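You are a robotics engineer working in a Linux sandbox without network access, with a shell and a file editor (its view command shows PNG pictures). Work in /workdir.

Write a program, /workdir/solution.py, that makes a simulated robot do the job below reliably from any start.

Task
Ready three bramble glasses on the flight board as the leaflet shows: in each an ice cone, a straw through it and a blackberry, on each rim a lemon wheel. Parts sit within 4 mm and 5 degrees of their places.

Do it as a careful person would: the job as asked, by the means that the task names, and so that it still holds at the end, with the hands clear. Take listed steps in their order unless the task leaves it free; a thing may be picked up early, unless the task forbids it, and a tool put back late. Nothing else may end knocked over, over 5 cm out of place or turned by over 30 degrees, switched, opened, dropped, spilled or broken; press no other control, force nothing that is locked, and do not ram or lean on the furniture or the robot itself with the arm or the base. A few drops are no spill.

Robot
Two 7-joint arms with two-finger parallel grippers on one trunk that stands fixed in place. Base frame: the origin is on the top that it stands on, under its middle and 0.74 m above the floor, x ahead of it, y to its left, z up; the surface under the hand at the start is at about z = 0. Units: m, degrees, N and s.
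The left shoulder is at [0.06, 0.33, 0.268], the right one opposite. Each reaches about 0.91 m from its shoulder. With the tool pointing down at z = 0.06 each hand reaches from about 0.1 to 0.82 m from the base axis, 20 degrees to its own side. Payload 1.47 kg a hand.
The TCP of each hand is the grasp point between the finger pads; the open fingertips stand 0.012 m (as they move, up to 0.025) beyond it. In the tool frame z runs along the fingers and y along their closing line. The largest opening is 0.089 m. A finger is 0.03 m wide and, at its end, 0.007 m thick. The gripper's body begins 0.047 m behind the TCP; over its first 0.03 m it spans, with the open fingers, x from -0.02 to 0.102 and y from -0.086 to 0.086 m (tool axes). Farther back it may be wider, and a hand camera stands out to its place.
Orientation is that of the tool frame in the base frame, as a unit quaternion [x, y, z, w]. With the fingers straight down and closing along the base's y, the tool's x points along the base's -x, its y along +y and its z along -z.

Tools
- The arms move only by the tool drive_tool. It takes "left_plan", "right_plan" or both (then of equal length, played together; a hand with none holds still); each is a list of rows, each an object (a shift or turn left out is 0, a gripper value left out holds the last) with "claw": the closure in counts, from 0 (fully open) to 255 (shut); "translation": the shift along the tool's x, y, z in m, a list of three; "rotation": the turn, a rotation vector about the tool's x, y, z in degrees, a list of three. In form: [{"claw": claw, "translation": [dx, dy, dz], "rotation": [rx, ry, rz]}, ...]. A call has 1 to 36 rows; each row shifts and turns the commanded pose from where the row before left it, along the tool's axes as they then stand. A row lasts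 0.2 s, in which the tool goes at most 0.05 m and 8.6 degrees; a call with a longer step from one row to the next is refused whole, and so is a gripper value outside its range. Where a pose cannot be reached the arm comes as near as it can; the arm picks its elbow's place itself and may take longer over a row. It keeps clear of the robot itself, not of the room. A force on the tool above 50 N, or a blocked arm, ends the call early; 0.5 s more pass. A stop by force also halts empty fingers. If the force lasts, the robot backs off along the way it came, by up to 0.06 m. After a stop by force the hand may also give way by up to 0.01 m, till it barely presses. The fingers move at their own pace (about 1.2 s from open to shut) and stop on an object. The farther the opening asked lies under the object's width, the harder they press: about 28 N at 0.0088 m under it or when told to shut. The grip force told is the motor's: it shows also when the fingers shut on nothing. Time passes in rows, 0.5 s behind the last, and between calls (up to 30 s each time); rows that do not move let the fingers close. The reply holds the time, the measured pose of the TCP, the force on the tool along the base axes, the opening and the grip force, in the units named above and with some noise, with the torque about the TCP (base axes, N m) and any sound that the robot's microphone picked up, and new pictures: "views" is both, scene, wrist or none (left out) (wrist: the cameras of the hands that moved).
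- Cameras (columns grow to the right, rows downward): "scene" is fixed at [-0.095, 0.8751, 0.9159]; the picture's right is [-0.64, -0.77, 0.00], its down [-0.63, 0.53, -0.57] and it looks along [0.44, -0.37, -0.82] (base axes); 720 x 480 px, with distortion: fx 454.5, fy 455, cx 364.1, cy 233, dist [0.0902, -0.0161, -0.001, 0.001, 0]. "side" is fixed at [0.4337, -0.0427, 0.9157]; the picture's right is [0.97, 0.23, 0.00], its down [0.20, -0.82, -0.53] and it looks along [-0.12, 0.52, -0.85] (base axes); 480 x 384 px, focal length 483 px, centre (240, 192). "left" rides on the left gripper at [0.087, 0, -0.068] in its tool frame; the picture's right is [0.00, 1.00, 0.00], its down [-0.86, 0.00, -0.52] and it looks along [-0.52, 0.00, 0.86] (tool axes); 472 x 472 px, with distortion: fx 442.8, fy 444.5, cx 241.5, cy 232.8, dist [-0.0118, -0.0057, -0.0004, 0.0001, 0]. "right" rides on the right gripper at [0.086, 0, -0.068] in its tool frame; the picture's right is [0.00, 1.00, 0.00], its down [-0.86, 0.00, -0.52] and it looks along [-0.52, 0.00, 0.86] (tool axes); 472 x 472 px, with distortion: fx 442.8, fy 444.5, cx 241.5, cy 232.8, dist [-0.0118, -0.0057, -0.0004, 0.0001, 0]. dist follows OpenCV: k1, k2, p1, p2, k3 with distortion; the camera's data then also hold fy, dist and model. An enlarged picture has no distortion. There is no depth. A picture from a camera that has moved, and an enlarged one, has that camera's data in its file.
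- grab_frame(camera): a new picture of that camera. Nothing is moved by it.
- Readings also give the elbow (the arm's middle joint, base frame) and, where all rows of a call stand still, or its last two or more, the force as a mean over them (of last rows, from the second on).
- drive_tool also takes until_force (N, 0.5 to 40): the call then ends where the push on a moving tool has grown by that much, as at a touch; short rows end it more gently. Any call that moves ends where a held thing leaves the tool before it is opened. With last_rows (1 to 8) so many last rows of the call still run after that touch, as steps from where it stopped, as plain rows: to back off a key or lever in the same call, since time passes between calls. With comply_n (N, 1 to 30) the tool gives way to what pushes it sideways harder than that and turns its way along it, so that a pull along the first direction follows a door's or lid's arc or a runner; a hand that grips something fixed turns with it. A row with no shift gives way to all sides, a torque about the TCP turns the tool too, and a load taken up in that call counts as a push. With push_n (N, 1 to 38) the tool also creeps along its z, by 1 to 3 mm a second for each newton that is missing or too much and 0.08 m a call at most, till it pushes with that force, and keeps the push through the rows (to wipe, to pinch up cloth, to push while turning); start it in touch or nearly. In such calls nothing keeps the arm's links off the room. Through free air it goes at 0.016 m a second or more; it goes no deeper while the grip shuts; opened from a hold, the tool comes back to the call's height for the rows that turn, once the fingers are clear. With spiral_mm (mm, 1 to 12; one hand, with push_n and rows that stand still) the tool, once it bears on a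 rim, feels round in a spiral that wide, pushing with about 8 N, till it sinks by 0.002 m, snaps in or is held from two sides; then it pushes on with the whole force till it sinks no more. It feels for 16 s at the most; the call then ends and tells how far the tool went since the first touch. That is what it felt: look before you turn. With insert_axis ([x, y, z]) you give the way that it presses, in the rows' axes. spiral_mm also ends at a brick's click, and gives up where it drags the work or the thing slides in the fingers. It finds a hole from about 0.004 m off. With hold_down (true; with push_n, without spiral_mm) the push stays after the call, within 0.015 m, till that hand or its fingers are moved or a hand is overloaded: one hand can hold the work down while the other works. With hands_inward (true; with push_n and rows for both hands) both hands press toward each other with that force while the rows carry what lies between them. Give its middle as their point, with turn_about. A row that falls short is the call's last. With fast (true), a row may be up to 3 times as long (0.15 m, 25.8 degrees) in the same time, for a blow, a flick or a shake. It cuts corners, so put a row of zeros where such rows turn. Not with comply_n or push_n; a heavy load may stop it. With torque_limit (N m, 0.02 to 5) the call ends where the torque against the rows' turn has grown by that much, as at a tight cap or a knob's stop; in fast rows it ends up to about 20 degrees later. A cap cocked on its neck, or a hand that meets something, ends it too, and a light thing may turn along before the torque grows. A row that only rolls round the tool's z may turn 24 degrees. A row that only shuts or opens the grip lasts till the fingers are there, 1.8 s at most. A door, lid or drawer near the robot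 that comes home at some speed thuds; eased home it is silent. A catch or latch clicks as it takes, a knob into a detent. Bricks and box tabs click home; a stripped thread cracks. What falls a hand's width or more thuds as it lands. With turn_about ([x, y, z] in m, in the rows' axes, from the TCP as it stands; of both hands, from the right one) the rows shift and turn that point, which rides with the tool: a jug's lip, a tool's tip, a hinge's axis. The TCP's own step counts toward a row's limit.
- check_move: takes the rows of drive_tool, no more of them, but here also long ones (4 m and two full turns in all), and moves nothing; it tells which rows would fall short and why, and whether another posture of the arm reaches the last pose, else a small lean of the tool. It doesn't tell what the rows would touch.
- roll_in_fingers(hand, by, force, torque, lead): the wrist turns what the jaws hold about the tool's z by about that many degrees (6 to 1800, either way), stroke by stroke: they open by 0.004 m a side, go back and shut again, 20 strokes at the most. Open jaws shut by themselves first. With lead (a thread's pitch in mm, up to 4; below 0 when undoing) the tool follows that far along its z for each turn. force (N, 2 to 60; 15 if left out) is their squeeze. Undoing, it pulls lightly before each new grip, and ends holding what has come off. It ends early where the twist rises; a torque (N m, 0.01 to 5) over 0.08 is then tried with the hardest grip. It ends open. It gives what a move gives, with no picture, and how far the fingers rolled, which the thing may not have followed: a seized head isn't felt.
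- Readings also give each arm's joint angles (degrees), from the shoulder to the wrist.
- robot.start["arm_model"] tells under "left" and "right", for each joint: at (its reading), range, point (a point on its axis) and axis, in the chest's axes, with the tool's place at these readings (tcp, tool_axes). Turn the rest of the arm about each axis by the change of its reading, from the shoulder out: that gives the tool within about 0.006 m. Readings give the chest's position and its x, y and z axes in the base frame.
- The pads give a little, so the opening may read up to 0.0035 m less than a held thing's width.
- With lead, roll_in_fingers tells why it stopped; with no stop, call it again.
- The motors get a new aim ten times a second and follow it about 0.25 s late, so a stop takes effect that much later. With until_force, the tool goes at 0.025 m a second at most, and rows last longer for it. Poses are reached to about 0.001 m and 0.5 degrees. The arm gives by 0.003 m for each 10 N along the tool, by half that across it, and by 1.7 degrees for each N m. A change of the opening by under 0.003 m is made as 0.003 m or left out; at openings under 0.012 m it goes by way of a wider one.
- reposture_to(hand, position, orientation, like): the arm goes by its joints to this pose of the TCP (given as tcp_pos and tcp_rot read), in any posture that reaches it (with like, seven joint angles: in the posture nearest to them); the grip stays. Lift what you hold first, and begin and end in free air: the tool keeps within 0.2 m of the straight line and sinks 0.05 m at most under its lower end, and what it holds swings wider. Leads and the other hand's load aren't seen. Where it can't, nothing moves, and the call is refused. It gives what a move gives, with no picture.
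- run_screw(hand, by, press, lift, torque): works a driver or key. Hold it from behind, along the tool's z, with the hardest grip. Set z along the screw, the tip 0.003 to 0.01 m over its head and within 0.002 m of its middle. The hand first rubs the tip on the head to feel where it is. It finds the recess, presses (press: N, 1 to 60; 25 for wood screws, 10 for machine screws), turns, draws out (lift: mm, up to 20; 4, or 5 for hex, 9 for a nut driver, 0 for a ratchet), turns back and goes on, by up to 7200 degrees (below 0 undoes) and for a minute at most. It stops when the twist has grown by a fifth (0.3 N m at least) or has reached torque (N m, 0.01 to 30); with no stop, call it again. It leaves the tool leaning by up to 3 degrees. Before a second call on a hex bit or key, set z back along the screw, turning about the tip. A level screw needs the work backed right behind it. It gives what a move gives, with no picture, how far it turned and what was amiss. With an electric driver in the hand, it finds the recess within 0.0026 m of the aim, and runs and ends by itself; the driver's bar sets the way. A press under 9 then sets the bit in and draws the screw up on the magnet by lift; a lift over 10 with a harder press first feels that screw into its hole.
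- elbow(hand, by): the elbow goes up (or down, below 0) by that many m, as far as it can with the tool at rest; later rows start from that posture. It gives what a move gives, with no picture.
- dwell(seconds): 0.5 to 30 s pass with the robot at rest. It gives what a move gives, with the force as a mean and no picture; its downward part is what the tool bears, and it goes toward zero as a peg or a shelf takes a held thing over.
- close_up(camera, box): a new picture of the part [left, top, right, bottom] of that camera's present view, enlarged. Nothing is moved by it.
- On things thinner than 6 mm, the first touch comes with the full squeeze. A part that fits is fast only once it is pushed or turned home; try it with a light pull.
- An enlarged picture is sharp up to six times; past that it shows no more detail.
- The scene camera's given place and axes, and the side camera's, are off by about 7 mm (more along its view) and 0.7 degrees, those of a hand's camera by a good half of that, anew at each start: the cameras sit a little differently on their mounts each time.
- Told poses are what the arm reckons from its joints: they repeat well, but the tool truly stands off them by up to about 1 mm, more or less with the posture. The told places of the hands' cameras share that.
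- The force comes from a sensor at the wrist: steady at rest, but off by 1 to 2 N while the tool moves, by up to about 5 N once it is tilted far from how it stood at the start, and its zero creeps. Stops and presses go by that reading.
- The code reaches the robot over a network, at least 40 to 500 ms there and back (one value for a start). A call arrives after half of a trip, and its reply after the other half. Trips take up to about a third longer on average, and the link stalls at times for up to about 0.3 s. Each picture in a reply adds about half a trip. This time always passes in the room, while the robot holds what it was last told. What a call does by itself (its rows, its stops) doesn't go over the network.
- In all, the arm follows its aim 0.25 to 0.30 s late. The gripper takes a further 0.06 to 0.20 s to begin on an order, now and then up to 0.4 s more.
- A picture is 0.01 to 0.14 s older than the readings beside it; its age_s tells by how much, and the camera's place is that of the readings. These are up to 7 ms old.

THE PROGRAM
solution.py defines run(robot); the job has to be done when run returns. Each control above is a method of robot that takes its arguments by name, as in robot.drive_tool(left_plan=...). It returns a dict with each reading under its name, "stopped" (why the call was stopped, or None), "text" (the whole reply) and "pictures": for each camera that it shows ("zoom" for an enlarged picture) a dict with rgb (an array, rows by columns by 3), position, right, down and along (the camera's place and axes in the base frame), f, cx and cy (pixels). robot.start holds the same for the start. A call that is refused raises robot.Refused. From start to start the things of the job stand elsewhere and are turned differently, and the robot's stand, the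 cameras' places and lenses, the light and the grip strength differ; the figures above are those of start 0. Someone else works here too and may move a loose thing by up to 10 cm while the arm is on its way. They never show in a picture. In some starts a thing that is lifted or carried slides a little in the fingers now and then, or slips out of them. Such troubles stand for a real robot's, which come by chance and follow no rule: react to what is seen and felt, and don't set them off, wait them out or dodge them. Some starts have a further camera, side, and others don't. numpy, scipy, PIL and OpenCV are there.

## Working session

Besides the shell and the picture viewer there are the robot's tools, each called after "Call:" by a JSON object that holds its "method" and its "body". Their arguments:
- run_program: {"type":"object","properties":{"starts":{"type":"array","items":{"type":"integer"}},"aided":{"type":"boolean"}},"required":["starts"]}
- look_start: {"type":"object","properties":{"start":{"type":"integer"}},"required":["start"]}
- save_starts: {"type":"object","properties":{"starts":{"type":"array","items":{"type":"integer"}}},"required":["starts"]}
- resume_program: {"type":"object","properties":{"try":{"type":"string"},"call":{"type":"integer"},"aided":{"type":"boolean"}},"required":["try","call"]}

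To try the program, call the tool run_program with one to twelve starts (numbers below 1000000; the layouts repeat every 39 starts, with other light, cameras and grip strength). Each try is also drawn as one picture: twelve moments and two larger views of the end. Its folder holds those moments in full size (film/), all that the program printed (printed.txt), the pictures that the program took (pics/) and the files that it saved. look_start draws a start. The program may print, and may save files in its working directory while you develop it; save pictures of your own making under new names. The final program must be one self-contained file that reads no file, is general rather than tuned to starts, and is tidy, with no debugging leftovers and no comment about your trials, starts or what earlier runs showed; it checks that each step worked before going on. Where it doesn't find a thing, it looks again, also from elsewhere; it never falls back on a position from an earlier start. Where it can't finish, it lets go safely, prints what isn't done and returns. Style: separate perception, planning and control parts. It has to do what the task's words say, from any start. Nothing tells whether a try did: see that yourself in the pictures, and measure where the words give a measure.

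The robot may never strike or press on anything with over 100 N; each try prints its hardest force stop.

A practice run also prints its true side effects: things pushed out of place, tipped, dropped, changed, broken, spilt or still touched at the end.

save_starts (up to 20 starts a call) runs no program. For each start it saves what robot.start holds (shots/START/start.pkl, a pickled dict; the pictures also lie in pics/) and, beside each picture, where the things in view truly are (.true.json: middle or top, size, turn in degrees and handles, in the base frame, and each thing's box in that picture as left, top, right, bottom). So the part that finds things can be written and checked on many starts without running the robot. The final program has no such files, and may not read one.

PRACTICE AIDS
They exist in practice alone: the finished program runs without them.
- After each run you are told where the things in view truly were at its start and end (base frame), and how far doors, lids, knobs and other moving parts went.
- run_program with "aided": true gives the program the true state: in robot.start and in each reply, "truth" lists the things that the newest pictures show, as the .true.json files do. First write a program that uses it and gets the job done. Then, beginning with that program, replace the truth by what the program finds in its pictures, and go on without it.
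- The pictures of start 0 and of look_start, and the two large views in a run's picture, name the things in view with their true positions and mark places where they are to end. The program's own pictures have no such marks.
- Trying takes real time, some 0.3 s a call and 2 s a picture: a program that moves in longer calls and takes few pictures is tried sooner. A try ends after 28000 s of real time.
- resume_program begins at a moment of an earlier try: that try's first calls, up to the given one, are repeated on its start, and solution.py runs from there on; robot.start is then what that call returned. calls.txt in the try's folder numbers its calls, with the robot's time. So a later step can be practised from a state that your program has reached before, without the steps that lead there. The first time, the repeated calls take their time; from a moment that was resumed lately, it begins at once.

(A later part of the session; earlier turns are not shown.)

```bash
cd /workdir; cat /tmp/pa0.txt /tmp/pa1.txt | sort -n | cut -c1-260
```

```text
0 | l0 l0 l0 | l0 l0 l0 | l0 l0 l0 | l0 l0 l0 | l0 l0 l0 36s
1 | l-15 l-15 l0 | l0 l0 l0 | l0 l0 l0 | l0 l-15 l0 | l0 l0 l0 38s
2 | l0 l0 l0 | l0 l0 l0 | l15 r0 r0 | r0 r0 r0 | r0 r0 r0 48s
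3 | l-15 l30 l0 | l0 l0 l0 | l0 l0 l0 | l0 l0 l0 | l0 l0 l0 64s
4 | l-30 l15 l-30 | l15 l0 l0 | l15 l0 l0 | l-15 l0 l0 | l45 l0 l0 40s
5 | l0 l15 l-42 | l0 l0 l-15 | l15 l15 l15 | l0 l0 l-15 | l0 l0 l0 60s
6 | l-30 l0 l-15 | l15 l0 l0 | l15 l0 l0 | l-15 l0 l0 | l45 l0 l0 53s
7 | l-15 l0 l0 | l15 l0 l0 | l0 l0 l0 | l-15 l0 l0 | l-45 l0 l0 44s
8 | l0 l-30 l0 | l0 l0 l0 | l15 l15 r0 | r0 r0 r0 | r0 r0 r0 67s
9 | l-15 l0 l30 | l0 l0 l-15 | l15 r0 r0 | r0 r0 r0 | r0 r0 r0 72s
10 | l-15 l-42 l0 | l0 l0 l0 | l0 l15 l15 | l0 l-15 l-15 | l0 l0 l0 74s
11 | l0 l30 l-15 | l0 l0 l0 | l15 l15 l-15 | l0 l0 l0 | l0 r0 r0 73s
12 | l-30 l-15 l0 | l15 l0 l0 | l15 l15 l15 | l0 l0 l0 | l45 r0 r0 74s
13 | l-30 l0 l0 | l0 l0 l0 | l15 r0 r0 | r0 r0 r0 | r0 r0 r0 55s
14 | l30 l-15 l0 | l0 l0 l-15 | l15 r0 r0 | r0 r-15 r0 | r0 r0 r0 59s
15 | l-30 l-30 l0 | l0 l0 l0 | l15 l15 l15 | l0 l0 l0 | l0 r0 r0 57s
16 | l0 l-30 l-42 | l0 l0 l0 | l0 l0 l0 | l0 l0 l0 | l0 r0 r0 47s
17 | l-15 l0 l-15 | l-15 l0 l0 | l0 l0 l0 | l0 l0 l0 | l45 l0 l0 34s
18 | l-15 l-15 l0 | l-15 l0 l0 | l0 l0 l0 | l0 l15 l0 | l0 l0 l0 54s
19 | l0 l0 l0 | l15 l0 l0 | l0 l0 l0 | l0 l0 l0 | l0 l0 l0 37s
20 | l-15 l0 l15 | l-15 l0 l0 | l0 l0 l0 | l0 l0 l0 | l45 l0 l0 56s
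21 | l0 l30 l-30 | l0 l0 l0 | r15 r0 r0 | r-15 r0 r0 | r0 r0 r0 48s
22 | l-42 l0 l0 | l15 l0 l0 | l15 l15 l15 | l0 l0 l0 | l-15 TWOFLATS l0 l0 62s
23 | l0 l0 l0 | l-15 l0 l0 | l0 l0 l0 | l0 l0 l0 | l0 l0 l0 40s
24 | l0 l-30 l0 | l0 l0 l0 | l0 l15 l0 | l0 l0 l0 | l0 l0 r0 54s
25 | l0 l-15 l15 | l0 l0 l0 | l0 l0 l0 | l0 l0 l0 | l0 l0 l0 44s
26 | l-30 l0 l0 | l15 l0 l0 | l15 l15 r0 | r0 r0 r0 | r45 r0 r0 59s
27 | l-15 l0 l15 | l-15 l0 l0 | l0 l0 l0 | l-15 l0 l0 | l-45 l0 l0 43s
28 | l-30 l0 l-42 | l0 l0 l0 | l15 r0 r0 | r0 r0 r0 | r0 r0 r0 65s
29 | l30 l0 l0 | l0 l0 l0 | l15 l15 l15 | l0 l0 l-15 | l0 l0 l0 50s
30 | l0 l0 l0 | l0 l0 l-15 | r0 r0 r0 | r0 r0 r-15 | r0 r0 r0 69s
31 | l15 l0 l0 | l0 l0 l0 | l15 l15 r0 | r-15 r0 r0 | r0 r0 r0 54s
32 | l-30 l0 l0 | l0 l0 l0 | r0 r0 r0 | r0 r0 r0 | r0 r0 r0 65s
33 | l0 l-30 l-42 | l0 l0 l0 | l15 r0 r0 | r0 r0 r0 | r0 r0 r0 66s
35 | l-30 l30 l-30 | l-15 l0 l0 | l15 l0 l0 | SETDOWN SETDOWN SETDOWN SETDOWN SETDOWN SETDOWN SETDOWN SETDOWN SETDOWN SETDOWN SETDOWN l0 l0 | l0 l0 l0 the lemon wheel of seat 1 is missing 92s
37 | l0 l0 | r-15 r0 | r0 r0 | r0 r0 | r0 r15 the glass of seat 3 is missing the ice cone of seat 3 is missing the straw of seat 3 is missing the lemon wheel of seat 3 is missing the blackberry of seat 3 is missing 46s
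```

```bash
cd /workdir && sleep 60; grep -h "^3[4-8] " /tmp/pa0.txt dev/p1.txt dev/p2.txt pics/pt*.txt | cut -c1-250; ls -la dev/p1.txt pics/pt1.txt; grep -h "effort\|  eff " runs/079_start113/log.txt runs/074_start74/log.txt runs/061_start74/log.txt 2>/dev/null | tr '\n' ';' | tr -s ' ' | cut -c1-1500; grep -h room runs/079_start113/log.txt
```

```text
35 ok0/1s ok1/0s ok1/1s ok0/1s ok0/0s ok1/1s ok3S/11s ok0/0s ok0/0s ok3S/11s ok0/1s ok0/0s
34  |  1.3/15/14 1.1/15/31 1.0/0/11 |  1.5/-30/15 1.3/-15/24 0.7/0/11 |  2.1/-30/13 1.7/15/24 1.0/-15/11 |  7.0/0/16 3.6/0/35 2.1/-15/24 |  6.3/0/15 4.0/15/23 3.4/0/11   FLIP  |  3.1/0/18 3.3/0/44 2.2/-15/22 |  7.4/0/17 5.5/0/35 3.7/15/24 12
35  |  1.0/15/11 1.6/30/13 1.4/0/11 |  1.3/-15/13 1.3/0/11 0.6/0/11 |  1.2/15/11 1.2/0/11 0.7/0/11 |  2.9/15/11 2.4/0/11 1.6/0/11 |  XXX 5.6/0/12 3.8/0/25   FLIP  |  9.3/0/12 4.4/0/22 2.1/0/22 |  3.7/15/21 3.5/15/11 3.4/0/11 6
36  |  1.0/-15/11 0.7/0/13 0.5/0/11 |  1.0/-15/11 0.5/0/11 0.4/0/11 |  1.6/0/11 1.3/0/11 0.5/0/11 |  2.4/0/12 2.4/0/22 1.9/15/21 |  5.6/0/25 4.0/0/22 3.1/0/21   FLIP  |  5.7/0/12 2.8/0/12 1.9/0/22 |  3.4/15/22 3.3/15/22 3.1/15/22 6
37 missing {'serving glass': 2, 'ice cone': 3, 'purple straw': 3, 'lemon wheel': 3, 'garnish blackberry': 3}
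37  |  0.7/0/11 0.7/0/14 |  0.9/0/11 0.7/0/11 0.6/0/11 |  1.6/30/13 1.7/30/13 1.1/-30/13 |  2.3/0/11 2.1/0/11 1.7/0/21 |  4.2/0/22 3.8/-15/34 3.7/-15/35   FLIP  |  2.4/0/12 2.3/0/22 1.7/0/21 |  3.5/0/21 3.3/0/11 3.2/0/11 6
38  |  0.4/0/11 1.0/15/11 1.3/30/14 |  0.5/0/11 0.4/0/12 0.4/0/11 |  0.6/0/11 0.7/0/11 0.6/0/11 |  2.8/0/12 2.4/0/22 1.7/0/21 |  3.5/0/21 4.4/30/11 3.1/15/11   FLIP  |  2.2/0/11 2.2/0/11 1.7/0/21 |  6.3/0/22 5.8/0/22 3.8/-30/26 6
34  |  1.3/15/14 1.1/15/31 1.0/0/11 |  1.5/-30/15 1.2/-15/24 0.7/0/11 |  2.1/-30/13 1.7/15/24 1.0/-15/11 |  6.1/0/12 3.3/-15/26 2.2/-15/24 |  5.5/0/15 4.0/15/24 3.4/0/11   FLIP  |  3.1/0/18 3.3/0/44 2.2/-15/22 |  6.9/0/18 5.2/0/35 3.7/15/24 11
35  |  1.0/15/11 1.3/30/14 1.4/0/11 |  1.1/-15/13 1.3/0/13 0.7/0/11 |  1.3/0/11 1.3/0/11 0.7/0/11 |  2.9/15/11 2.4/0/11 1.6/0/11 |  XXX 5.4/0/12 3.8/0/25   FLIP  |  6.7/0/12 4.1/0/22 2.1/0/22 |  3.7/15/21 3.5/15/11 3.4/0/11 6
36  |  0.9/-15/11 0.7/0/13 0.5/0/11 |  0.9/-15/11 0.5/0/11 0.5/0/11 |  1.5/0/11 1.3/0/11 0.5/0/11 |  2.4/0/12 2.4/0/22 1.9/15/21 |  5.6/0/25 4.0/0/22 3.1/0/21   FLIP  |  4.3/0/12 2.9/0/22 1.9/0/22 |  3.4/15/22 3.3/15/22 3.1/15/22 7
37 missing {'serving glass': 2, 'ice cone': 3, 'purple straw': 3, 'lemon wheel': 3, 'garnish blackberry': 3}
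37  |  0.7/0/11 0.7/0/14 |  0.9/0/11 0.7/0/11 0.6/0/11 |  1.6/30/13 1.7/30/13 1.1/-30/13 |  2.3/0/11 2.1/0/11 1.7/0/21 |  4.2/0/22 3.8/-15/34 3.7/-15/35   FLIP  |  2.4/0/12 2.3/0/22 1.7/0/21 |  3.5/0/21 3.3/0/11 3.2/0/11 7
38  |  0.4/0/11 1.0/15/11 1.2/30/14 |  0.5/0/11 0.4/0/12 0.4/0/11 |  0.6/0/11 0.7/0/11 0.6/0/11 |  2.8/0/12 2.4/0/22 1.7/0/21 |  3.5/0/21 4.4/30/11 3.1/15/11   FLIP  |  2.2/0/11 2.2/0/11 1.7/0/21 |  6.3/0/22 5.7/0/22 3.8/-30/26 7
-rw-r--r-- 1 agent agent  179 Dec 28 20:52 dev/p1.txt
-rw-r--r-- 1 agent agent 9301 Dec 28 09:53 pics/pt1.txt
 72 effort 0.0 45.0; 72 effort 3.1 23.8; 72 eff left 0.8; 113 eff left 2.8; 113 eff right inf; 155 eff left 1.5; 239 eff left 1.4; 313 eff left 1.3; 388 eff left 0.5; 461 eff left 1.1; 502 eff left 1.2; 570 eff left 0.7; 611 eff left 2.6; 611 eff right 2.8; 653 eff left 2.2; 695 eff left 1.2; 734 eff left 7.5; 734 eff right 9.4; 894 eff left 7.8; 894 eff right 6.4;1080 eff right 2.8;1080 eff left 3.9; 77 effort 0.0 44.0; 77 effort 3.1 18.7; 77 eff left 1.2; 116 eff left 2.3; 157 eff left 1.1; 219 eff left 1.2; 293 eff left 1.3; 366 eff left 0.5; 439 eff left 1.4; 479 eff left 1.3; 520 eff left 0.7; 579 eff left 2.5; 579 eff right 2.9; 625 eff left 2.1; 669 eff left 1.4; 711 eff left 4.2; 711 eff right 5.7; 811 eff left 4.5; 811 eff right 4.9; 946 eff left 3.3; 946 eff right 2.7;
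  72 room 0.65 0.66 -0.28 mount [ 2.2  2.2 -2.6  1.  -8.5 -8.4]
```

```bash
cd /workdir; ps aux | grep -i python | grep -v grep; ls; ls parts dev | head -120; wc -l parts/*.py; tail -5 /tmp/pa0.txt /tmp/pa1.txt
```

```text
dev
parts
parts_bak_049
parts_bak_053
parts_bak_054
parts_bak_057
parts_bak_060
parts_bak_066
parts_bak_072
parts_bak_074
parts_bak_079
pics
runs
shots
solution.py
start0
dev:
base.py
berrytest.py
berrytest2.py
build.py
cam.py
carve.py
data.py
debug.py
drop.py
ed.py
exp1.py
exp10.py
exp11.py
exp12.py
exp13.py
exp2.py
exp3.py
exp4.py
exp4h.py
exp5.py
exp6.py
exp7.py
exp8.py
exp9.py
feas.py
fell.py
fit2.py
fitself.py
job_aided.py
kin.py
kin0.py
l.sh
lay.py
lytest.py
m_a.jpg
m_b.jpg
meas.py
mont.py
mounts.pkl
o1.txt
o2.txt
off.npy
only.py
ov.py
p1.txt
p2.txt
plantest.py
probe.py
room.py
s.sh
selfdata.pkl
slip.py
sol.py
st.py
state.py
summ.py
t.py
t34.py
t35.py
t36.py
t37.py
t38.py
t39.py
t40.py
t41.py
t42.py
t43.py
t44.py
t45.py
t46.py
t47.py
t48.py
t49.py
t50.py
t51.py
t52.py
t53.py
t54.py
t55.py
t56.py
t57.py
tb2.py
tb3.py
tb4.py
tbare.py
tberry.py
tcal.py
tcalx.py
tchain.py
tcone.py
tdrift.py
terr.py
tfacet.py
tfall.py
tfit.py
theld.py
tip.py
tlead.py
tmid.py
trel.py
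true_matches.pkl
true_mounts.pkl
tsearch.py
tshow.py
tstock.py
tsurvey.py
ttrue.py
tvar.py
v.jpg
v.png

parts:
00_head.py
10_geometry.py
20_view.py
22_search.py
23_fit.py
24_find.py
25_fallen.py
    75 parts/00_head.py
   133 parts/10_geometry.py
   137 parts/20_view.py
   133 parts/22_search.py
   269 parts/23_fit.py
   155 parts/24_find.py
   130 parts/25_fallen.py
   126 parts/26_scene.py
   365 parts/30_planning.py
   229 parts/35_handling.py
   318 parts/40_control.py
   777 parts/50_job.py
  2847 totaltail: option used in invalid context -- 5
```

```bash
cd /workdir; cat parts/30_planning.py
```

```text
# ======================================================================================
# Planning: the arm's kinematics, its clearance, postures and routes
# ======================================================================================

SHOULDER = {"left": np.array([0.06, 0.33, 0.268]), "right": np.array([0.06, -0.33, 0.268])}
MIRROR = {"left": np.array([1.0, -1.0, 1.0]), "right": np.ones(3)}
JOINT_SIGN = {"left": np.array([-1.0, 1, -1, 1, -1, 1, -1]), "right": np.ones(7)}
JOINT_LOW = np.radians([-175, -116, -175, 30, -175, 6, -175])     # the wrist is never bent through straight
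JOINT_HIGH = np.radians([175, 118, 175, 181, 175, 178, 175])
JOINT_REST = np.radians([0, 19, 0, 86, 0, 51, 0])
REST_PULL = 0.058       # the share by which the robot draws a posture toward its rest, as far as the tool's pose allows
MOST_RISE = 0.2         # of the wrist over the elbow; beyond it, the robot does not keep to the posture asked for
UPPER_ARM = np.array([0.0525, 0.0, 0.293])
FOREARM = np.array([-0.0775, 0.0, 0.3425])
WRIST_TO_TCP = np.array([-0.076, 0.0, 0.247])
CAMERA_IN_TOOL = np.array([0.087, 0.0, -0.068])
CAMERA_SLANT = np.radians(31.1)
FULL_OPENING = 0.0888
COLUMN_RADIUS, COLUMN_TOP = 0.066, 0.31
CARRY_TILT = np.radians(10)

# Balls that cover the right arm's links: link, centre in the link's frame, radius.
ARM_BALLS = np.array([
    [1, 0, .066, .04, .055], [1, 0, .062, .11, .055], [1, 0, 0, .16, .05],
    [2, 0, 0, .22, .052], [2, .0525, .01, .293, .056],
    [3, 0, -.072, 0, .05], [3, -.035, -.072, .045, .048], [3, -.07, -.066, .09, .048],
    [3, -.0775, 0, .1, .047], [3, -.0775, 0, .145, .045], [3, -.0775, 0, .19, .044],
    [4, 0, -.025, -.12, .037], [4, 0, -.055, -.08, .035], [4, 0, -.06, -.04, .035], [4, 0, -.06, 0, .038],
    [5, 0, 0, 0, .042], [5, -.076, 0, -.02, .044], [5, -.076, 0, .025, .042], [5, -.076, 0, .07, .042]])
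ARM_LINKS = ARM_BALLS[:, 0].astype(int)
MAST_BALLS = np.array([[0.05, 0, 0.06, 0.04], [0, 0, 0.04, 0.055], [-0.12, 0, 0.78, 0.12]]
                      + [[-0.2 * z + 0.01, 0, z, 0.04] for z in np.arange(0.1, 0.72, 0.05)])


def fingertip_reach(opening):
    """How far the fingertips stand beyond the TCP at this opening."""
    swing = (opening / 2 - 0.0095) / 0.055
    return 0.025 - 0.055 * (1 - np.sqrt(1 - swing ** 2))


def hand_balls(opening):
    """Balls (x, y, z, radius in the tool frame) that cover the hand at this opening."""
    half, tip, share = opening / 2, fingertip_reach(opening), opening / FULL_OPENING
    joint = np.array([0, half + 0.012, tip - 0.048])
    knuckle = np.array([0, 0.048 + 0.032 * share, -0.039 - 0.031 * share ** 1.3])
    finger = ([[x, half + 0.0035, tip - 0.005, 0.005] for x in (-0.011, 0, 0.011)]
              + [[x, half + 0.006, tip - d, 0.008] for x in (-0.008, 0.008) for d in (0.018, 0.032)]
              + [[*joint, 0.014], [*(joint + knuckle) / 2, 0.011], [*knuckle, 0.011]]
              + [[x, y, -0.058, 0.012] for x in (-0.009, 0.017) for y in (0.007, 0.024, 0.042)]
              + [[0.004, 0.026, -0.072, 0.026], [0, 0.02, -0.105, 0.034], [0, 0.012, -0.14, 0.038]])
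    middle = [[0.004, 0, -0.071, 0.025], [-0.043, 0, -0.092, 0.021], [-0.043, 0, -0.11, 0.021],
              [0.091, 0, -0.083, 0.02], [0.05, 0, -0.115, 0.011], [0.068, 0, -0.104, 0.011]]
    return np.vstack([finger, np.array(finger) * [1, -1, 1, 1], middle])


def link_frames(side, q):
    """Origins (..., 7, 3) and axes (..., 7, 3, 3) of the links; the last is the tool."""
    q = np.asarray(q) * JOINT_SIGN[side]
    axes, r = [], np.eye(3)
    for k in range(7):
        r = r @ (rot_y(q[..., k]) if k % 2 else rot_z(q[..., k] + np.pi * (k == 6)))
        axes.append(r)
    shoulder = np.broadcast_to(SHOULDER[side], q.shape[:-1] + (3,))
    elbow = shoulder + axes[2] @ UPPER_ARM
    wrist = elbow + axes[3] @ FOREARM
    tcp = wrist + axes[5] @ WRIST_TO_TCP
    return np.stack([shoulder] * 3 + [elbow, wrist, wrist, tcp], -2), np.stack(axes, -3)


def postures(side, pos, rot):
    """Joint angles (n, 7) that put the tool at this pose, one set for each few degrees of wrist roll."""
    q7 = np.radians(np.arange(-168.0, 169.0, 4.0))
    r6 = rot @ rot_z(-q7 - np.pi)
    reach = pos - r6 @ WRIST_TO_TCP - SHOULDER[side]
    a, b = np.linalg.norm(UPPER_ARM), np.linalg.norm(FOREARM)
    found = []
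    with np.errstate(invalid="ignore"):
        q4 = (np.arccos(((reach ** 2).sum(1) - a * a - b * b) / (2 * a * b))
              + np.arctan2(UPPER_ARM[0], UPPER_ARM[2]) - np.arctan2(FOREARM[0], FOREARM[2]))
        d4 = rot_y(-q4) @ UPPER_ARM + FOREARM
        d6 = np.einsum("nji,nj->ni", r6, reach)
        spread = np.arccos(d4[:, 2] / np.hypot(d6[:, 0], d6[:, 2]))
        for q6 in -np.arctan2(d6[:, 0], d6[:, 2]) + np.array([spread, -spread]):
            d5 = np.einsum("nij,nj->ni", rot_y(q6), d6)
            q5 = np.arctan2(0, d4[:, 0]) - bearing(d5)
            r3 = r6 @ rot_y(-q6) @ rot_z(-q5) @ rot_y(-q4)
            for s in (1, -1):
                q1 = np.arctan2(s * r3[:, 1, 2], s * r3[:, 0, 2])
                q2 = s * np.arccos(np.clip(r3[:, 2, 2], -1, 1))
                q3 = np.arctan2(s * r3[:, 2, 1], -s * r3[:, 2, 0])
                found.append(np.stack([q1, q2, q3, q4, wrap(q5), wrap(q6), q7], 1))
    q = np.concatenate(found) * JOINT_SIGN[side]
    return q[joint_margin(q) > 0]


def joint_margin(q):
    return np.minimum(q - JOINT_LOW, JOINT_HIGH - q).min(-1)


def jacobians(side, origins, axes):
    """How the tool shifts and turns with each joint (n, 7, 6), for these link frames."""
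    joint_axes = np.stack([axes[:, k, :, 2 - k % 2] for k in range(7)], 1) * JOINT_SIGN[side][:, None]
    return np.concatenate([np.cross(joint_axes, origins[:, 6:] - origins), joint_axes], 2)


def posture_to_ask(side, q):
    """The posture to ask the robot for, such that its pull toward the rest brings it to q."""
    free = np.linalg.svd(jacobians(side, *link_frames(side, q[None]))[0])[0][:, 6]
    return np.clip(q - REST_PULL * free * (free @ (JOINT_REST - q)), JOINT_LOW, JOINT_HIGH)


def follow(side, q, pos, rot, steps):
    """Postures (steps, n, 7) that the arm's own control takes along straight lines to the poses."""
    origins, axes = link_frames(side, q)
    start, turn = origins[:, 6], rotvec_of(rot @ axes[:, 6].swapaxes(1, 2))
    first, path = axes[:, 6], []
    for share in np.arange(1, steps + 1) / steps:
        for _ in range(2):
            origins, axes = link_frames(side, q)
            jacobian = jacobians(side, origins, axes)
            error = np.hstack([start + share * (pos - start) - origins[:, 6],
                               rotvec_of(matrix_of(share * turn) @ first @ axes[:, 6].swapaxes(1, 2))])
            normal = jacobian.swapaxes(1, 2) @ jacobian + 1e-6 * np.eye(6)
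            q = q + (jacobian @ np.linalg.solve(normal, error[..., None]))[..., 0]
        path.append(q)


def follow_through(side, q, poses):
    """The postures (n, 7) that the arm's own control takes from q through the poses."""
    path = [q]
    for pos, rot in poses:
        path += list(follow(side, path[-1][None], pos[None], rot[None], 6)[:, 0])


def arm_balls(side, q, hand):
    """Centres (n, k, 3) and radii (k) of the balls of the arm and of `hand` in postures q (n, 7)."""
    origins, axes = link_frames(side, q)
    links = origins[:, ARM_LINKS] + np.einsum("nkij,kj->nki", axes[:, ARM_LINKS], ARM_BALLS[:, 1:4] * MIRROR[side])
    tool = origins[:, 6:] + hand[:, :3] @ axes[:, 6].swapaxes(1, 2)
    return np.concatenate([links, tool], 1), np.r_[ARM_BALLS[:, 4], hand[:, 3]]


def ball_gaps(centres, radii, others, other_radii):
    """The least gap (n) between two sets of balls."""
    square = ((centres ** 2).sum(-1)[..., None] + (others ** 2).sum(-1)[..., None, :]
              - 2 * centres @ others.swapaxes(-1, -2))
    return (np.sqrt(np.maximum(square, 0)) - radii[:, None] - other_radii).min((-1, -2))


def post_gaps(centres, radii, posts):
    """The least gap (n) between balls and upright cylinders (x, y, radius, top) that stand on the table."""
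    out = np.hypot(centres[..., 0, None] - posts[:, 0], centres[..., 1, None] - posts[:, 1]) - posts[:, 2]
    over = centres[..., 2, None] - posts[:, 3]
    gap = np.hypot(np.maximum(out, 0), np.maximum(over, 0)) + np.minimum(np.maximum(out, over), 0)
    return (gap.min(-1) - radii).min(-1)


@dataclass
class Space:
    """What one arm has to keep clear of."""
    side: str
    room: "Room"
    posts: np.ndarray       # the job's things, as upright cylinders
    other_arm: np.ndarray   # balls

    def room_gap(self, centres, radii):
        gap = self.room.gap(centres, radii)
        return np.minimum(gap, post_gaps(centres, radii, self.posts)) if len(self.posts) else gap

    def hand_gap(self, pos, rot, hand):
        """Clearance (n) of the hand alone at tool poses (n, 3), (n, 3, 3)."""
        centres = pos[:, None] + hand[:, :3] @ rot.swapaxes(1, 2)
        return np.minimum(self.room_gap(centres, hand[:, 3]), self.column_gap(centres, hand[:, 3]) - 0.014)

    def column_gap(self, centres, radii):
        return post_gaps(centres, radii, np.array([[*s[:2], COLUMN_RADIUS, COLUMN_TOP] for s in SHOULDER.values()]))

    def gap(self, q, hand, links_only=False):
        """Clearance (n) of the whole arm in postures (n, 7); `links_only` leaves out hand against room."""
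        centres, radii = arm_balls(self.side, q, hand)
        link = np.r_[ARM_LINKS, np.full(len(hand), 6)]
        fixed = np.vstack([MAST_BALLS, self.other_arm])
        heights = link_frames(self.side, q)[0][..., 2]

        def pick(mask):
            return centres[:, mask], radii[mask]

        gaps = [self.room_gap(*pick(link < 6)) - 0.012,
                self.room.wall_y - (centres[..., 1] + radii)[:, link <= 3].max(1) - 0.045,
                self.column_gap(*pick((link >= 3) & (link < 6))) + 0.004,
                self.column_gap(*pick(link == 6)) - 0.014,
                ball_gaps(*pick(link >= 2), fixed[:, :3], fixed[:, 3]) - 0.01,
                ball_gaps(*pick((link == 4) | (link == 5)), *pick(link <= 2)) + 0.002,
                ball_gaps(*pick(link == 6), *pick(link <= 2)) - 0.037,
                ball_gaps(*pick(link == 6), *pick(link == 3)),
                joint_margin(q) * 0.15 - 0.006,
                MOST_RISE - (heights[:, 4] - heights[:, 3])]
        if not links_only:
            gaps.append(self.room_gap(*pick(link == 6)))
        return np.min(gaps, 0)


@dataclass
class Stand:
    """A way to work at one place: the tool's axes and its places from above down to the work."""
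    rot: np.ndarray
    path: list
    cost: float = 0.0
    posture: np.ndarray = None  # at the path's first place
    note: object = None


def tightness(gap):
    """The cost of a clearance."""
    return np.where(gap > 0, 4 * np.exp(-np.maximum(gap, 0) / 0.008), np.inf)


def awkwardness(side, q, now):
    """The cost of postures: far from the present one, or far from elbow up."""
    elbow = link_frames(side, q)[0][:, 3]
    return (0.12 * np.abs(q - now).max(1) + 0.04 * np.abs(q - now).sum(1) + 0.1 * q[:, 2] ** 2
            + 0.05 * q[:, 4] ** 2 + 3 * np.maximum(0.45 - elbow[:, 2], 0) + 0.4 * np.maximum(q[:, 6] ** 2 - 6, 0))


def best_stands(space, stands, hand, now, count=4):
    """The stands that the arm can take, each with its best posture and cost, the cheapest first."""
    side, seeds, owner = space.side, [], []
    for k, stand in enumerate(stands):
        places = np.concatenate([np.linspace(a, b, 5) for a, b in zip(stand.path, stand.path[1:] or stand.path)])
        stand.cost += float(tightness(space.hand_gap(places, np.array([stand.rot]), hand).min()))
        q = postures(side, stand.path[-1], stand.rot) if np.isfinite(stand.cost) else []
        if len(q):
            seeds.append(q)
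            owner += [k] * len(q)
    if not seeds:
        return []
    q, owner = np.concatenate(seeds), np.array(owner)
    base = np.array([s.cost for s in stands])
    order = np.argsort(base[owner] + awkwardness(side, q, now))
    kept, costs = [], []
    for chunk in np.array_split(order, len(order) // 400 + 1):
        gap = space.gap(q[chunk], hand, links_only=True)
        kept += list(chunk[gap > 0])
        costs += list((base[owner[chunk]] + awkwardness(side, q[chunk], now) + tightness(gap))[gap > 0])
        if np.sum(np.array(costs) < base[owner[chunk[-1]]] + awkwardness(side, q[chunk[-1:]], now)[0] + 0.3) > 120:
            break
    if not kept:
        return []
    kept = np.array(kept)[np.argsort(costs)[:160]]
    q, owner = q[kept], owner[kept]
    gap = space.gap(q, hand, links_only=True)
    rot = np.array([stands[k].rot for k in owner])
    for i in range(len(stands[0].path) - 2, -1, -1):
        place = np.array([stands[k].path[i] for k in owner])
        path = follow(side, q, place, rot, 6)
        for through in path[1::2]:
            gap = np.minimum(gap, space.gap(through, hand, links_only=True))
        jump = np.abs(np.diff(np.concatenate([q[None], path]), axis=0)).max((0, 2))
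        q = path[-1]
        gap[(jump > 0.35) | (np.linalg.norm(link_frames(side, q)[0][:, 6] - place, axis=1) > 0.001)] = -1
    cost = base[owner] + awkwardness(side, q, now) + tightness(gap)
    chosen = {}
    for i in np.argsort(cost):
        if np.isfinite(cost[i]) and owner[i] not in chosen and len(chosen) < count:
            stand = stands[owner[i]]
            chosen[owner[i]] = Stand(stand.rot, stand.path, float(cost[i]), q[i], stand.note)
    return list(chosen.values())


def tilts(side, q, upright):
    """How far from the vertical the tool-frame direction `upright` points in postures q (n, 7)."""
    return np.arccos(np.clip((link_frames(side, q)[1][:, 6] @ upright)[:, 2], -1, 1))


def levelled(side, q, upright):
    """The postures near q (n, 7) that have the TCP at the same place and `upright` vertical."""
    origins, axes = link_frames(side, q)
    turn = np.cross(axes[:, 6] @ upright, UP) / np.sinc(tilts(side, q, upright) / np.pi)[:, None]
    return follow(side, q, origins[:, 6], matrix_of(turn) @ axes[:, 6], 5)[-1]


def plan_route(space, start, goal, hand, upright=None):
    """Postures to pass through from start to goal (the last one), straight in the joints; None if none is found.

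    With `upright`, that direction of the tool frame keeps near the vertical all the way."""
    ends = np.array([start, goal])
    end_gaps = space.gap(ends, hand)
    most_tilt = None if upright is None else CARRY_TILT + tilts(space.side, ends, upright).max()

    def way(a, b):
        if upright is None or tilts(space.side, np.linspace(a, b, 12), upright).max() < most_tilt / 2:
            return [b]
        between = np.linspace(a, b, int(np.abs(b - a).max() / 0.7) + 3)[1:-1]
        return list(levelled(space.side, between, upright)) + [b]

    def clear(a, b, margin):
        stops = [a] + way(a, b)
        q = np.concatenate([np.linspace(c, d, int(np.abs(d - c).max() / 0.04) + 2) for c, d in zip(stops, stops[1:])])
        if upright is not None and tilts(space.side, q, upright).max() > most_tilt:
            return False
        to_ends = np.abs(q[:, None] - ends).max(2)
        need = np.minimum(margin, (end_gaps - 0.003 + 0.02 * to_ends).min(1))
        coarse = slice(None, None, 5)
        return (space.gap(q[coarse], hand) > need[coarse]).all() and (space.gap(q, hand) > need).all()

    def shortened(route, margin):
        out, i = [], 0
        while i < len(route) - 1:
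            j = next(j for j in range(len(route) - 1, i, -1) if j == i + 1 or clear(route[i], route[j], margin))
            out += way(route[i], route[j])
            i = j
        return out

    rng = np.random.default_rng(0)
    origins, axes = link_frames(space.side, ends)
    raised = [follow(space.side, ends, origins[:, 6] + rise * UP, axes[:, 6], 6)[-1] for rise in (0.06, 0.14)]
    for margin in (0.025, 0.012):
        for via in [[]] + [[r[0]] for r in raised] + [[r[1]] for r in raised] + [list(r) for r in raised]:
            route = [start] + via + [goal]
            if all(clear(a, b, margin) for a, b in zip(route, route[1:])):
                return shortened(route, margin)
        trees = [[(start, None)], [(goal, None)]]
        for attempt in range(300):
            spread = 0.25 + attempt / 250
            samples = start + rng.uniform(-0.1, 1.1, (24, 1)) * (goal - start) + rng.normal(0, spread, (24, 7))
            samples = samples[link_frames(space.side, samples)[1][:, 6, 2, 2] < -0.6]
            if upright is not None and len(samples):
                samples = levelled(space.side, samples, upright)
            if len(samples):
                samples = samples[space.gap(samples, hand) > margin + 0.005]
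            if not len(samples):
                continue
            joined = []
            for tree in trees:
                near = np.argsort([np.linalg.norm(node - samples[0]) for node, _ in tree])[:2]
                parent = next((i for i in near if clear(tree[i][0], samples[0], margin)), None)
                if parent is not None:
                    tree.append((samples[0], parent))
                    joined.append(tree)
            if len(joined) == 2:
                halves = []
                for tree in trees:
                    half, i = [], len(tree) - 1
                    while i is not None:
                        half.append(tree[i][0])
                        i = tree[i][1]
                    halves.append(half)
                return shortened(halves[0][::-1] + halves[1][1:], margin)
    return None


def hops(side, start, goal):
    """A straight joint move cut into pieces over which the tool keeps near a straight line."""
    for count in range(1, 9):
        q = np.linspace(start, goal, 8 * count + 1)
        tcp = link_frames(side, q)[0][:, 6]
        pieces = [tcp[8 * k:8 * k + 9] for k in range(count)]
        if all(np.linalg.norm(p - np.linspace(p[0], p[-1], 9), axis=1).max() < 0.09
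               and p[:, 2].min() > min(p[0, 2], p[-1, 2]) - 0.025 for p in pieces):
            break
    return list(q[8::8])
```

```bash
cd /workdir; tail -n 8 /tmp/pa0.txt; echo ----; tail -n 8 /tmp/pa1.txt; cat dev/plantest.py; which py-spy
```

```text
22 | l-42 l0 l0 | l15 l0 l0 | l15 l15 l15 | l0 l0 l0 | l-15 TWOFLATS l0 l0 62s
24 | l0 l-30 l0 | l0 l0 l0 | l0 l15 l0 | l0 l0 l0 | l0 l0 r0 54s
26 | l-30 l0 l0 | l15 l0 l0 | l15 l15 r0 | r0 r0 r0 | r45 r0 r0 59s
28 | l-30 l0 l-42 | l0 l0 l0 | l15 r0 r0 | r0 r0 r0 | r0 r0 r0 65s
30 | l0 l0 l0 | l0 l0 l-15 | r0 r0 r0 | r0 r0 r-15 | r0 r0 r0 69s
32 | l-30 l0 l0 | l0 l0 l0 | r0 r0 r0 | r0 r0 r0 | r0 r0 r0 65s
34 | l-30 l15 l0 | l15 l-15 l0 | l15 l15 l15 | l0 l0 l-15 | l0 l0 l0 146s
36 | l-15 l0 l0 | l-15 l0 l0 | l0 l0 l0 | l0 l0 l0 | l0 l0 l0 40s
----
23 | l0 l0 l0 | l-15 l0 l0 | l0 l0 l0 | l0 l0 l0 | l0 l0 l0 40s
25 | l0 l-15 l15 | l0 l0 l0 | l0 l0 l0 | l0 l0 l0 | l0 l0 l0 44s
27 | l-15 l0 l15 | l-15 l0 l0 | l0 l0 l0 | l-15 l0 l0 | l-45 l0 l0 43s
29 | l30 l0 l0 | l0 l0 l0 | l15 l15 l15 | l0 l0 l-15 | l0 l0 l0 50s
31 | l15 l0 l0 | l0 l0 l0 | l15 l15 r0 | r-15 r0 r0 | r0 r0 r0 54s
33 | l0 l-30 l-42 | l0 l0 l0 | l15 r0 r0 | r0 r0 r0 | r0 r0 r0 66s
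35 | l-30 l30 l-30 | l-15 l0 l0 | l15 l0 l0 | SETDOWN SETDOWN SETDOWN SETDOWN SETDOWN SETDOWN SETDOWN SETDOWN SETDOWN SETDOWN SETDOWN l0 l0 | l0 l0 l0 the lemon wheel of seat 1 is missing 92s
37 | l0 l0 | r-15 r0 | r0 r0 | r0 r0 | r0 r15 the glass of seat 3 is missing the ice cone of seat 3 is missing the straw of seat 3 is missing the lemon wheel of seat 3 is missing the blackberry of seat 3 is missing 46s
import sys,time,os; os.chdir('/workdir'); sys.path.insert(0,'dev')
import sol; from sol import *; from lay import truth; import pickle
NAMES={'serving glass':GLASS,'ice cone':CONE,'purple straw':STRAW,'lemon wheel':WHEEL,'garnish blackberry':BERRY}
rng=np.random.default_rng(int(os.environ.get('SEED',0)))
def room_of(T,r):
    cy=np.mean([t['centre'][1] for t in T['ice cone']]); r.wall_y=cy+.71
    fx=max(max(t['centre'][0] for t in T['lemon wheel']),max(t['centre'][0] for t in T['garnish blackberry']))+.05
    r.back_x=fx+.17; r.free_x[:]=r.back_x; r.free_x[(r.YS>cy+.04)&(r.YS<cy+.48)]=fx; r.free_x[r.YS<cy-.2]=fx
    X,Y=np.meshgrid(r.XS,r.YS,indexing='ij'); ok=(X<np.interp(Y,r.YS,r.free_x))&(Y<r.wall_y)
    for n,rad in (('ice cone',.05),('purple straw',.035),('lemon wheel',.04),('garnish blackberry',.04),('serving glass',.04)):
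        for t in T[n]: ok&=np.hypot(X-t['centre'][0],Y-t['centre'][1])>rad
    b=T['flight board'][0]; a=np.radians(b['yaw']); u,v=X-b['centre'][0],Y-b['centre'][1]
    ok&=(np.abs(u*np.cos(a)+v*np.sin(a))>.165)|(np.abs(v*np.cos(a)-u*np.sin(a))>.055); r.bare=.005*ndimage.distance_transform_edt(ok)
    r.clutter_y=min(t['centre'][1] for t in T['purple straw'])-.06
class FH(Hand):
    def __init__(s,rig,side): s.side=side; s.camera=Camera(); s.q=np.radians(rig.reply[side+'_joint angles']); s.o=FULL_OPENING
    pos=property(lambda s:link_frames(s.side,s.q)[0][6]); rot=property(lambda s:link_frames(s.side,s.q)[1][6]); posture=property(lambda s:s.q); opening=property(lambda s:s.o)
    def reposture(s,q): s.q=q
    def can_reach(s,p): return True
    def move(s,pos,rot=None,speed=0):
        s.q=follow(s.side,s.q[None],pos[None],(s.rot if rot is None else rot)[None],4)[-1,0]
        if joint_margin(s.q)<0: EV.append('LIMIT')
    def settle_finely(s,p,r,d): s.move(p,r)
    def settle_to_pinch(s,p,r): s.move(p,r)
    def feel_toward(s,p,*a): s.move(p); return False
    def set_opening(s,o): s.o=o; return o
    def view(s): return V(s.pose)
class V:
    def __init__(s,t): s.tool=t
    def among(s,p): return s
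FH.squeeze=property(lambda s:0); sol.Hand=FH
Handler.sight=lambda *a:True; Handler.learn_skew=lambda *a:None
def sl(s,v):
    s.held=Pose(s.held.pos+rng.normal(0,.0004,3),s.held.rot); s.load.pose=v.tool@s.held
Handler.sight_load=sl
def close(s,g): s.hand.o=np.mean(g.holds); return True
Handler.close=close
def lower(s,t): s.hand.move(t.pos,t.rot); EV.append('%s%d'%(s.hand.side[0],round(np.degrees(np.arcsin(-t.rot[2,0]))))); return True
Handler.lower=lower
sol.fit_gripped=lambda p,v:Fit(p.pose,1,1,[]); sol.flat_of=lambda t,w,l:(EV.append('f30') if l>.3 else 0,rng.uniform(-.26,.26))[1]
def inspect(s,st,kinds):
    side=s.scene.yaw+kinds[-1].bearing; sides=(side-1.1,side+1.1) if kinds[-1].offset else (None,None)
    n=len(s.look_twice(at_height(st.seat,.11),.22,(.45,.3,.6),sides))
    if n<2: EV.append('VIEWS%d'%n)
    return []
Scout.inspect=inspect
def orient(s):
    n=len(s.look_round_board()); s.oriented=True
    if n<4: EV.append('orient%d'%n)
Scout.orient=orient
def survey(s):
    room_of(T,s.room); b=T['flight board'][0]; s.scene.set_board(Part(BOARD,standing(b['centre'],np.radians(b['yaw']))))
    s.scene.stock=[Part(k,standing(t['centre'],np.radians(t['yaw']))) for n,k in NAMES.items() for t in T[n]]; orient(s); s.scene.surveyed=s.scene.board.pose
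Scout.survey=survey
Job.true_cone=lambda s,st:s.worker.handler.shift_cone(st,rng.uniform(0,6.3),.001)
def lbd(s,st):
    try: s.worker.handler.shift_cone(st,s.scene.yaw+BERRY.bearing+np.pi+CONE_FLAT,.001)
    except NoWay: EV.append('TWOFLATS'); s.worker.handler.shift_cone(st,s.scene.yaw+BERRY.bearing+np.pi+2*CONE_FLAT,.002)
Job.let_berry_down=lbd; Scout.examine=lambda *a:True
Scout.take_stock=lambda *a,**k:None
_rec=Job.recover
def rec(s,sb,*a):
    import traceback; EV.append('<%s:%s>'%(s.worker.hand.side[0],[f.name for f in traceback.extract_tb(sb.__traceback__) if f.name not in('work','travel','go_to_best','<lambda>')][:2])); _rec(s,sb,*a)
Job.recover=rec
_next=Job.next_step; LAST=[None]
def nxt(s):
    r=_next(s)
    if r and r[0] is not LAST[0]: EV.append('|'); LAST[0]=r[0]
    return r
Job.next_step=nxt
_sd=Handler.set_down
def sd(s,sp): EV.append('SETDOWN'); _sd(s,sp)
Handler.set_down=sd
class R:
    Refused=KeyError
for s in map(int,sys.argv[1:] if __name__=='__main__' else []):
    T=truth(s); R.start=pickle.load(open(f'shots/{s}/start.pkl','rb')); EV=[]; t0=time.time()
    try: j=Job(R); j.run(); j.withdraw(); EV+=j.undone()
    except Exception as e: import traceback; EV.append('CRASH '+traceback.format_exc()[-300:])
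    print(s,' '.join(EV).replace("'",''),'%ds'%(time.time()-t0),flush=True)which: no py-spy in (/usr/local/sbin:/usr/local/bin:/usr/sbin:/usr/bin:/sbin:/bin)
```

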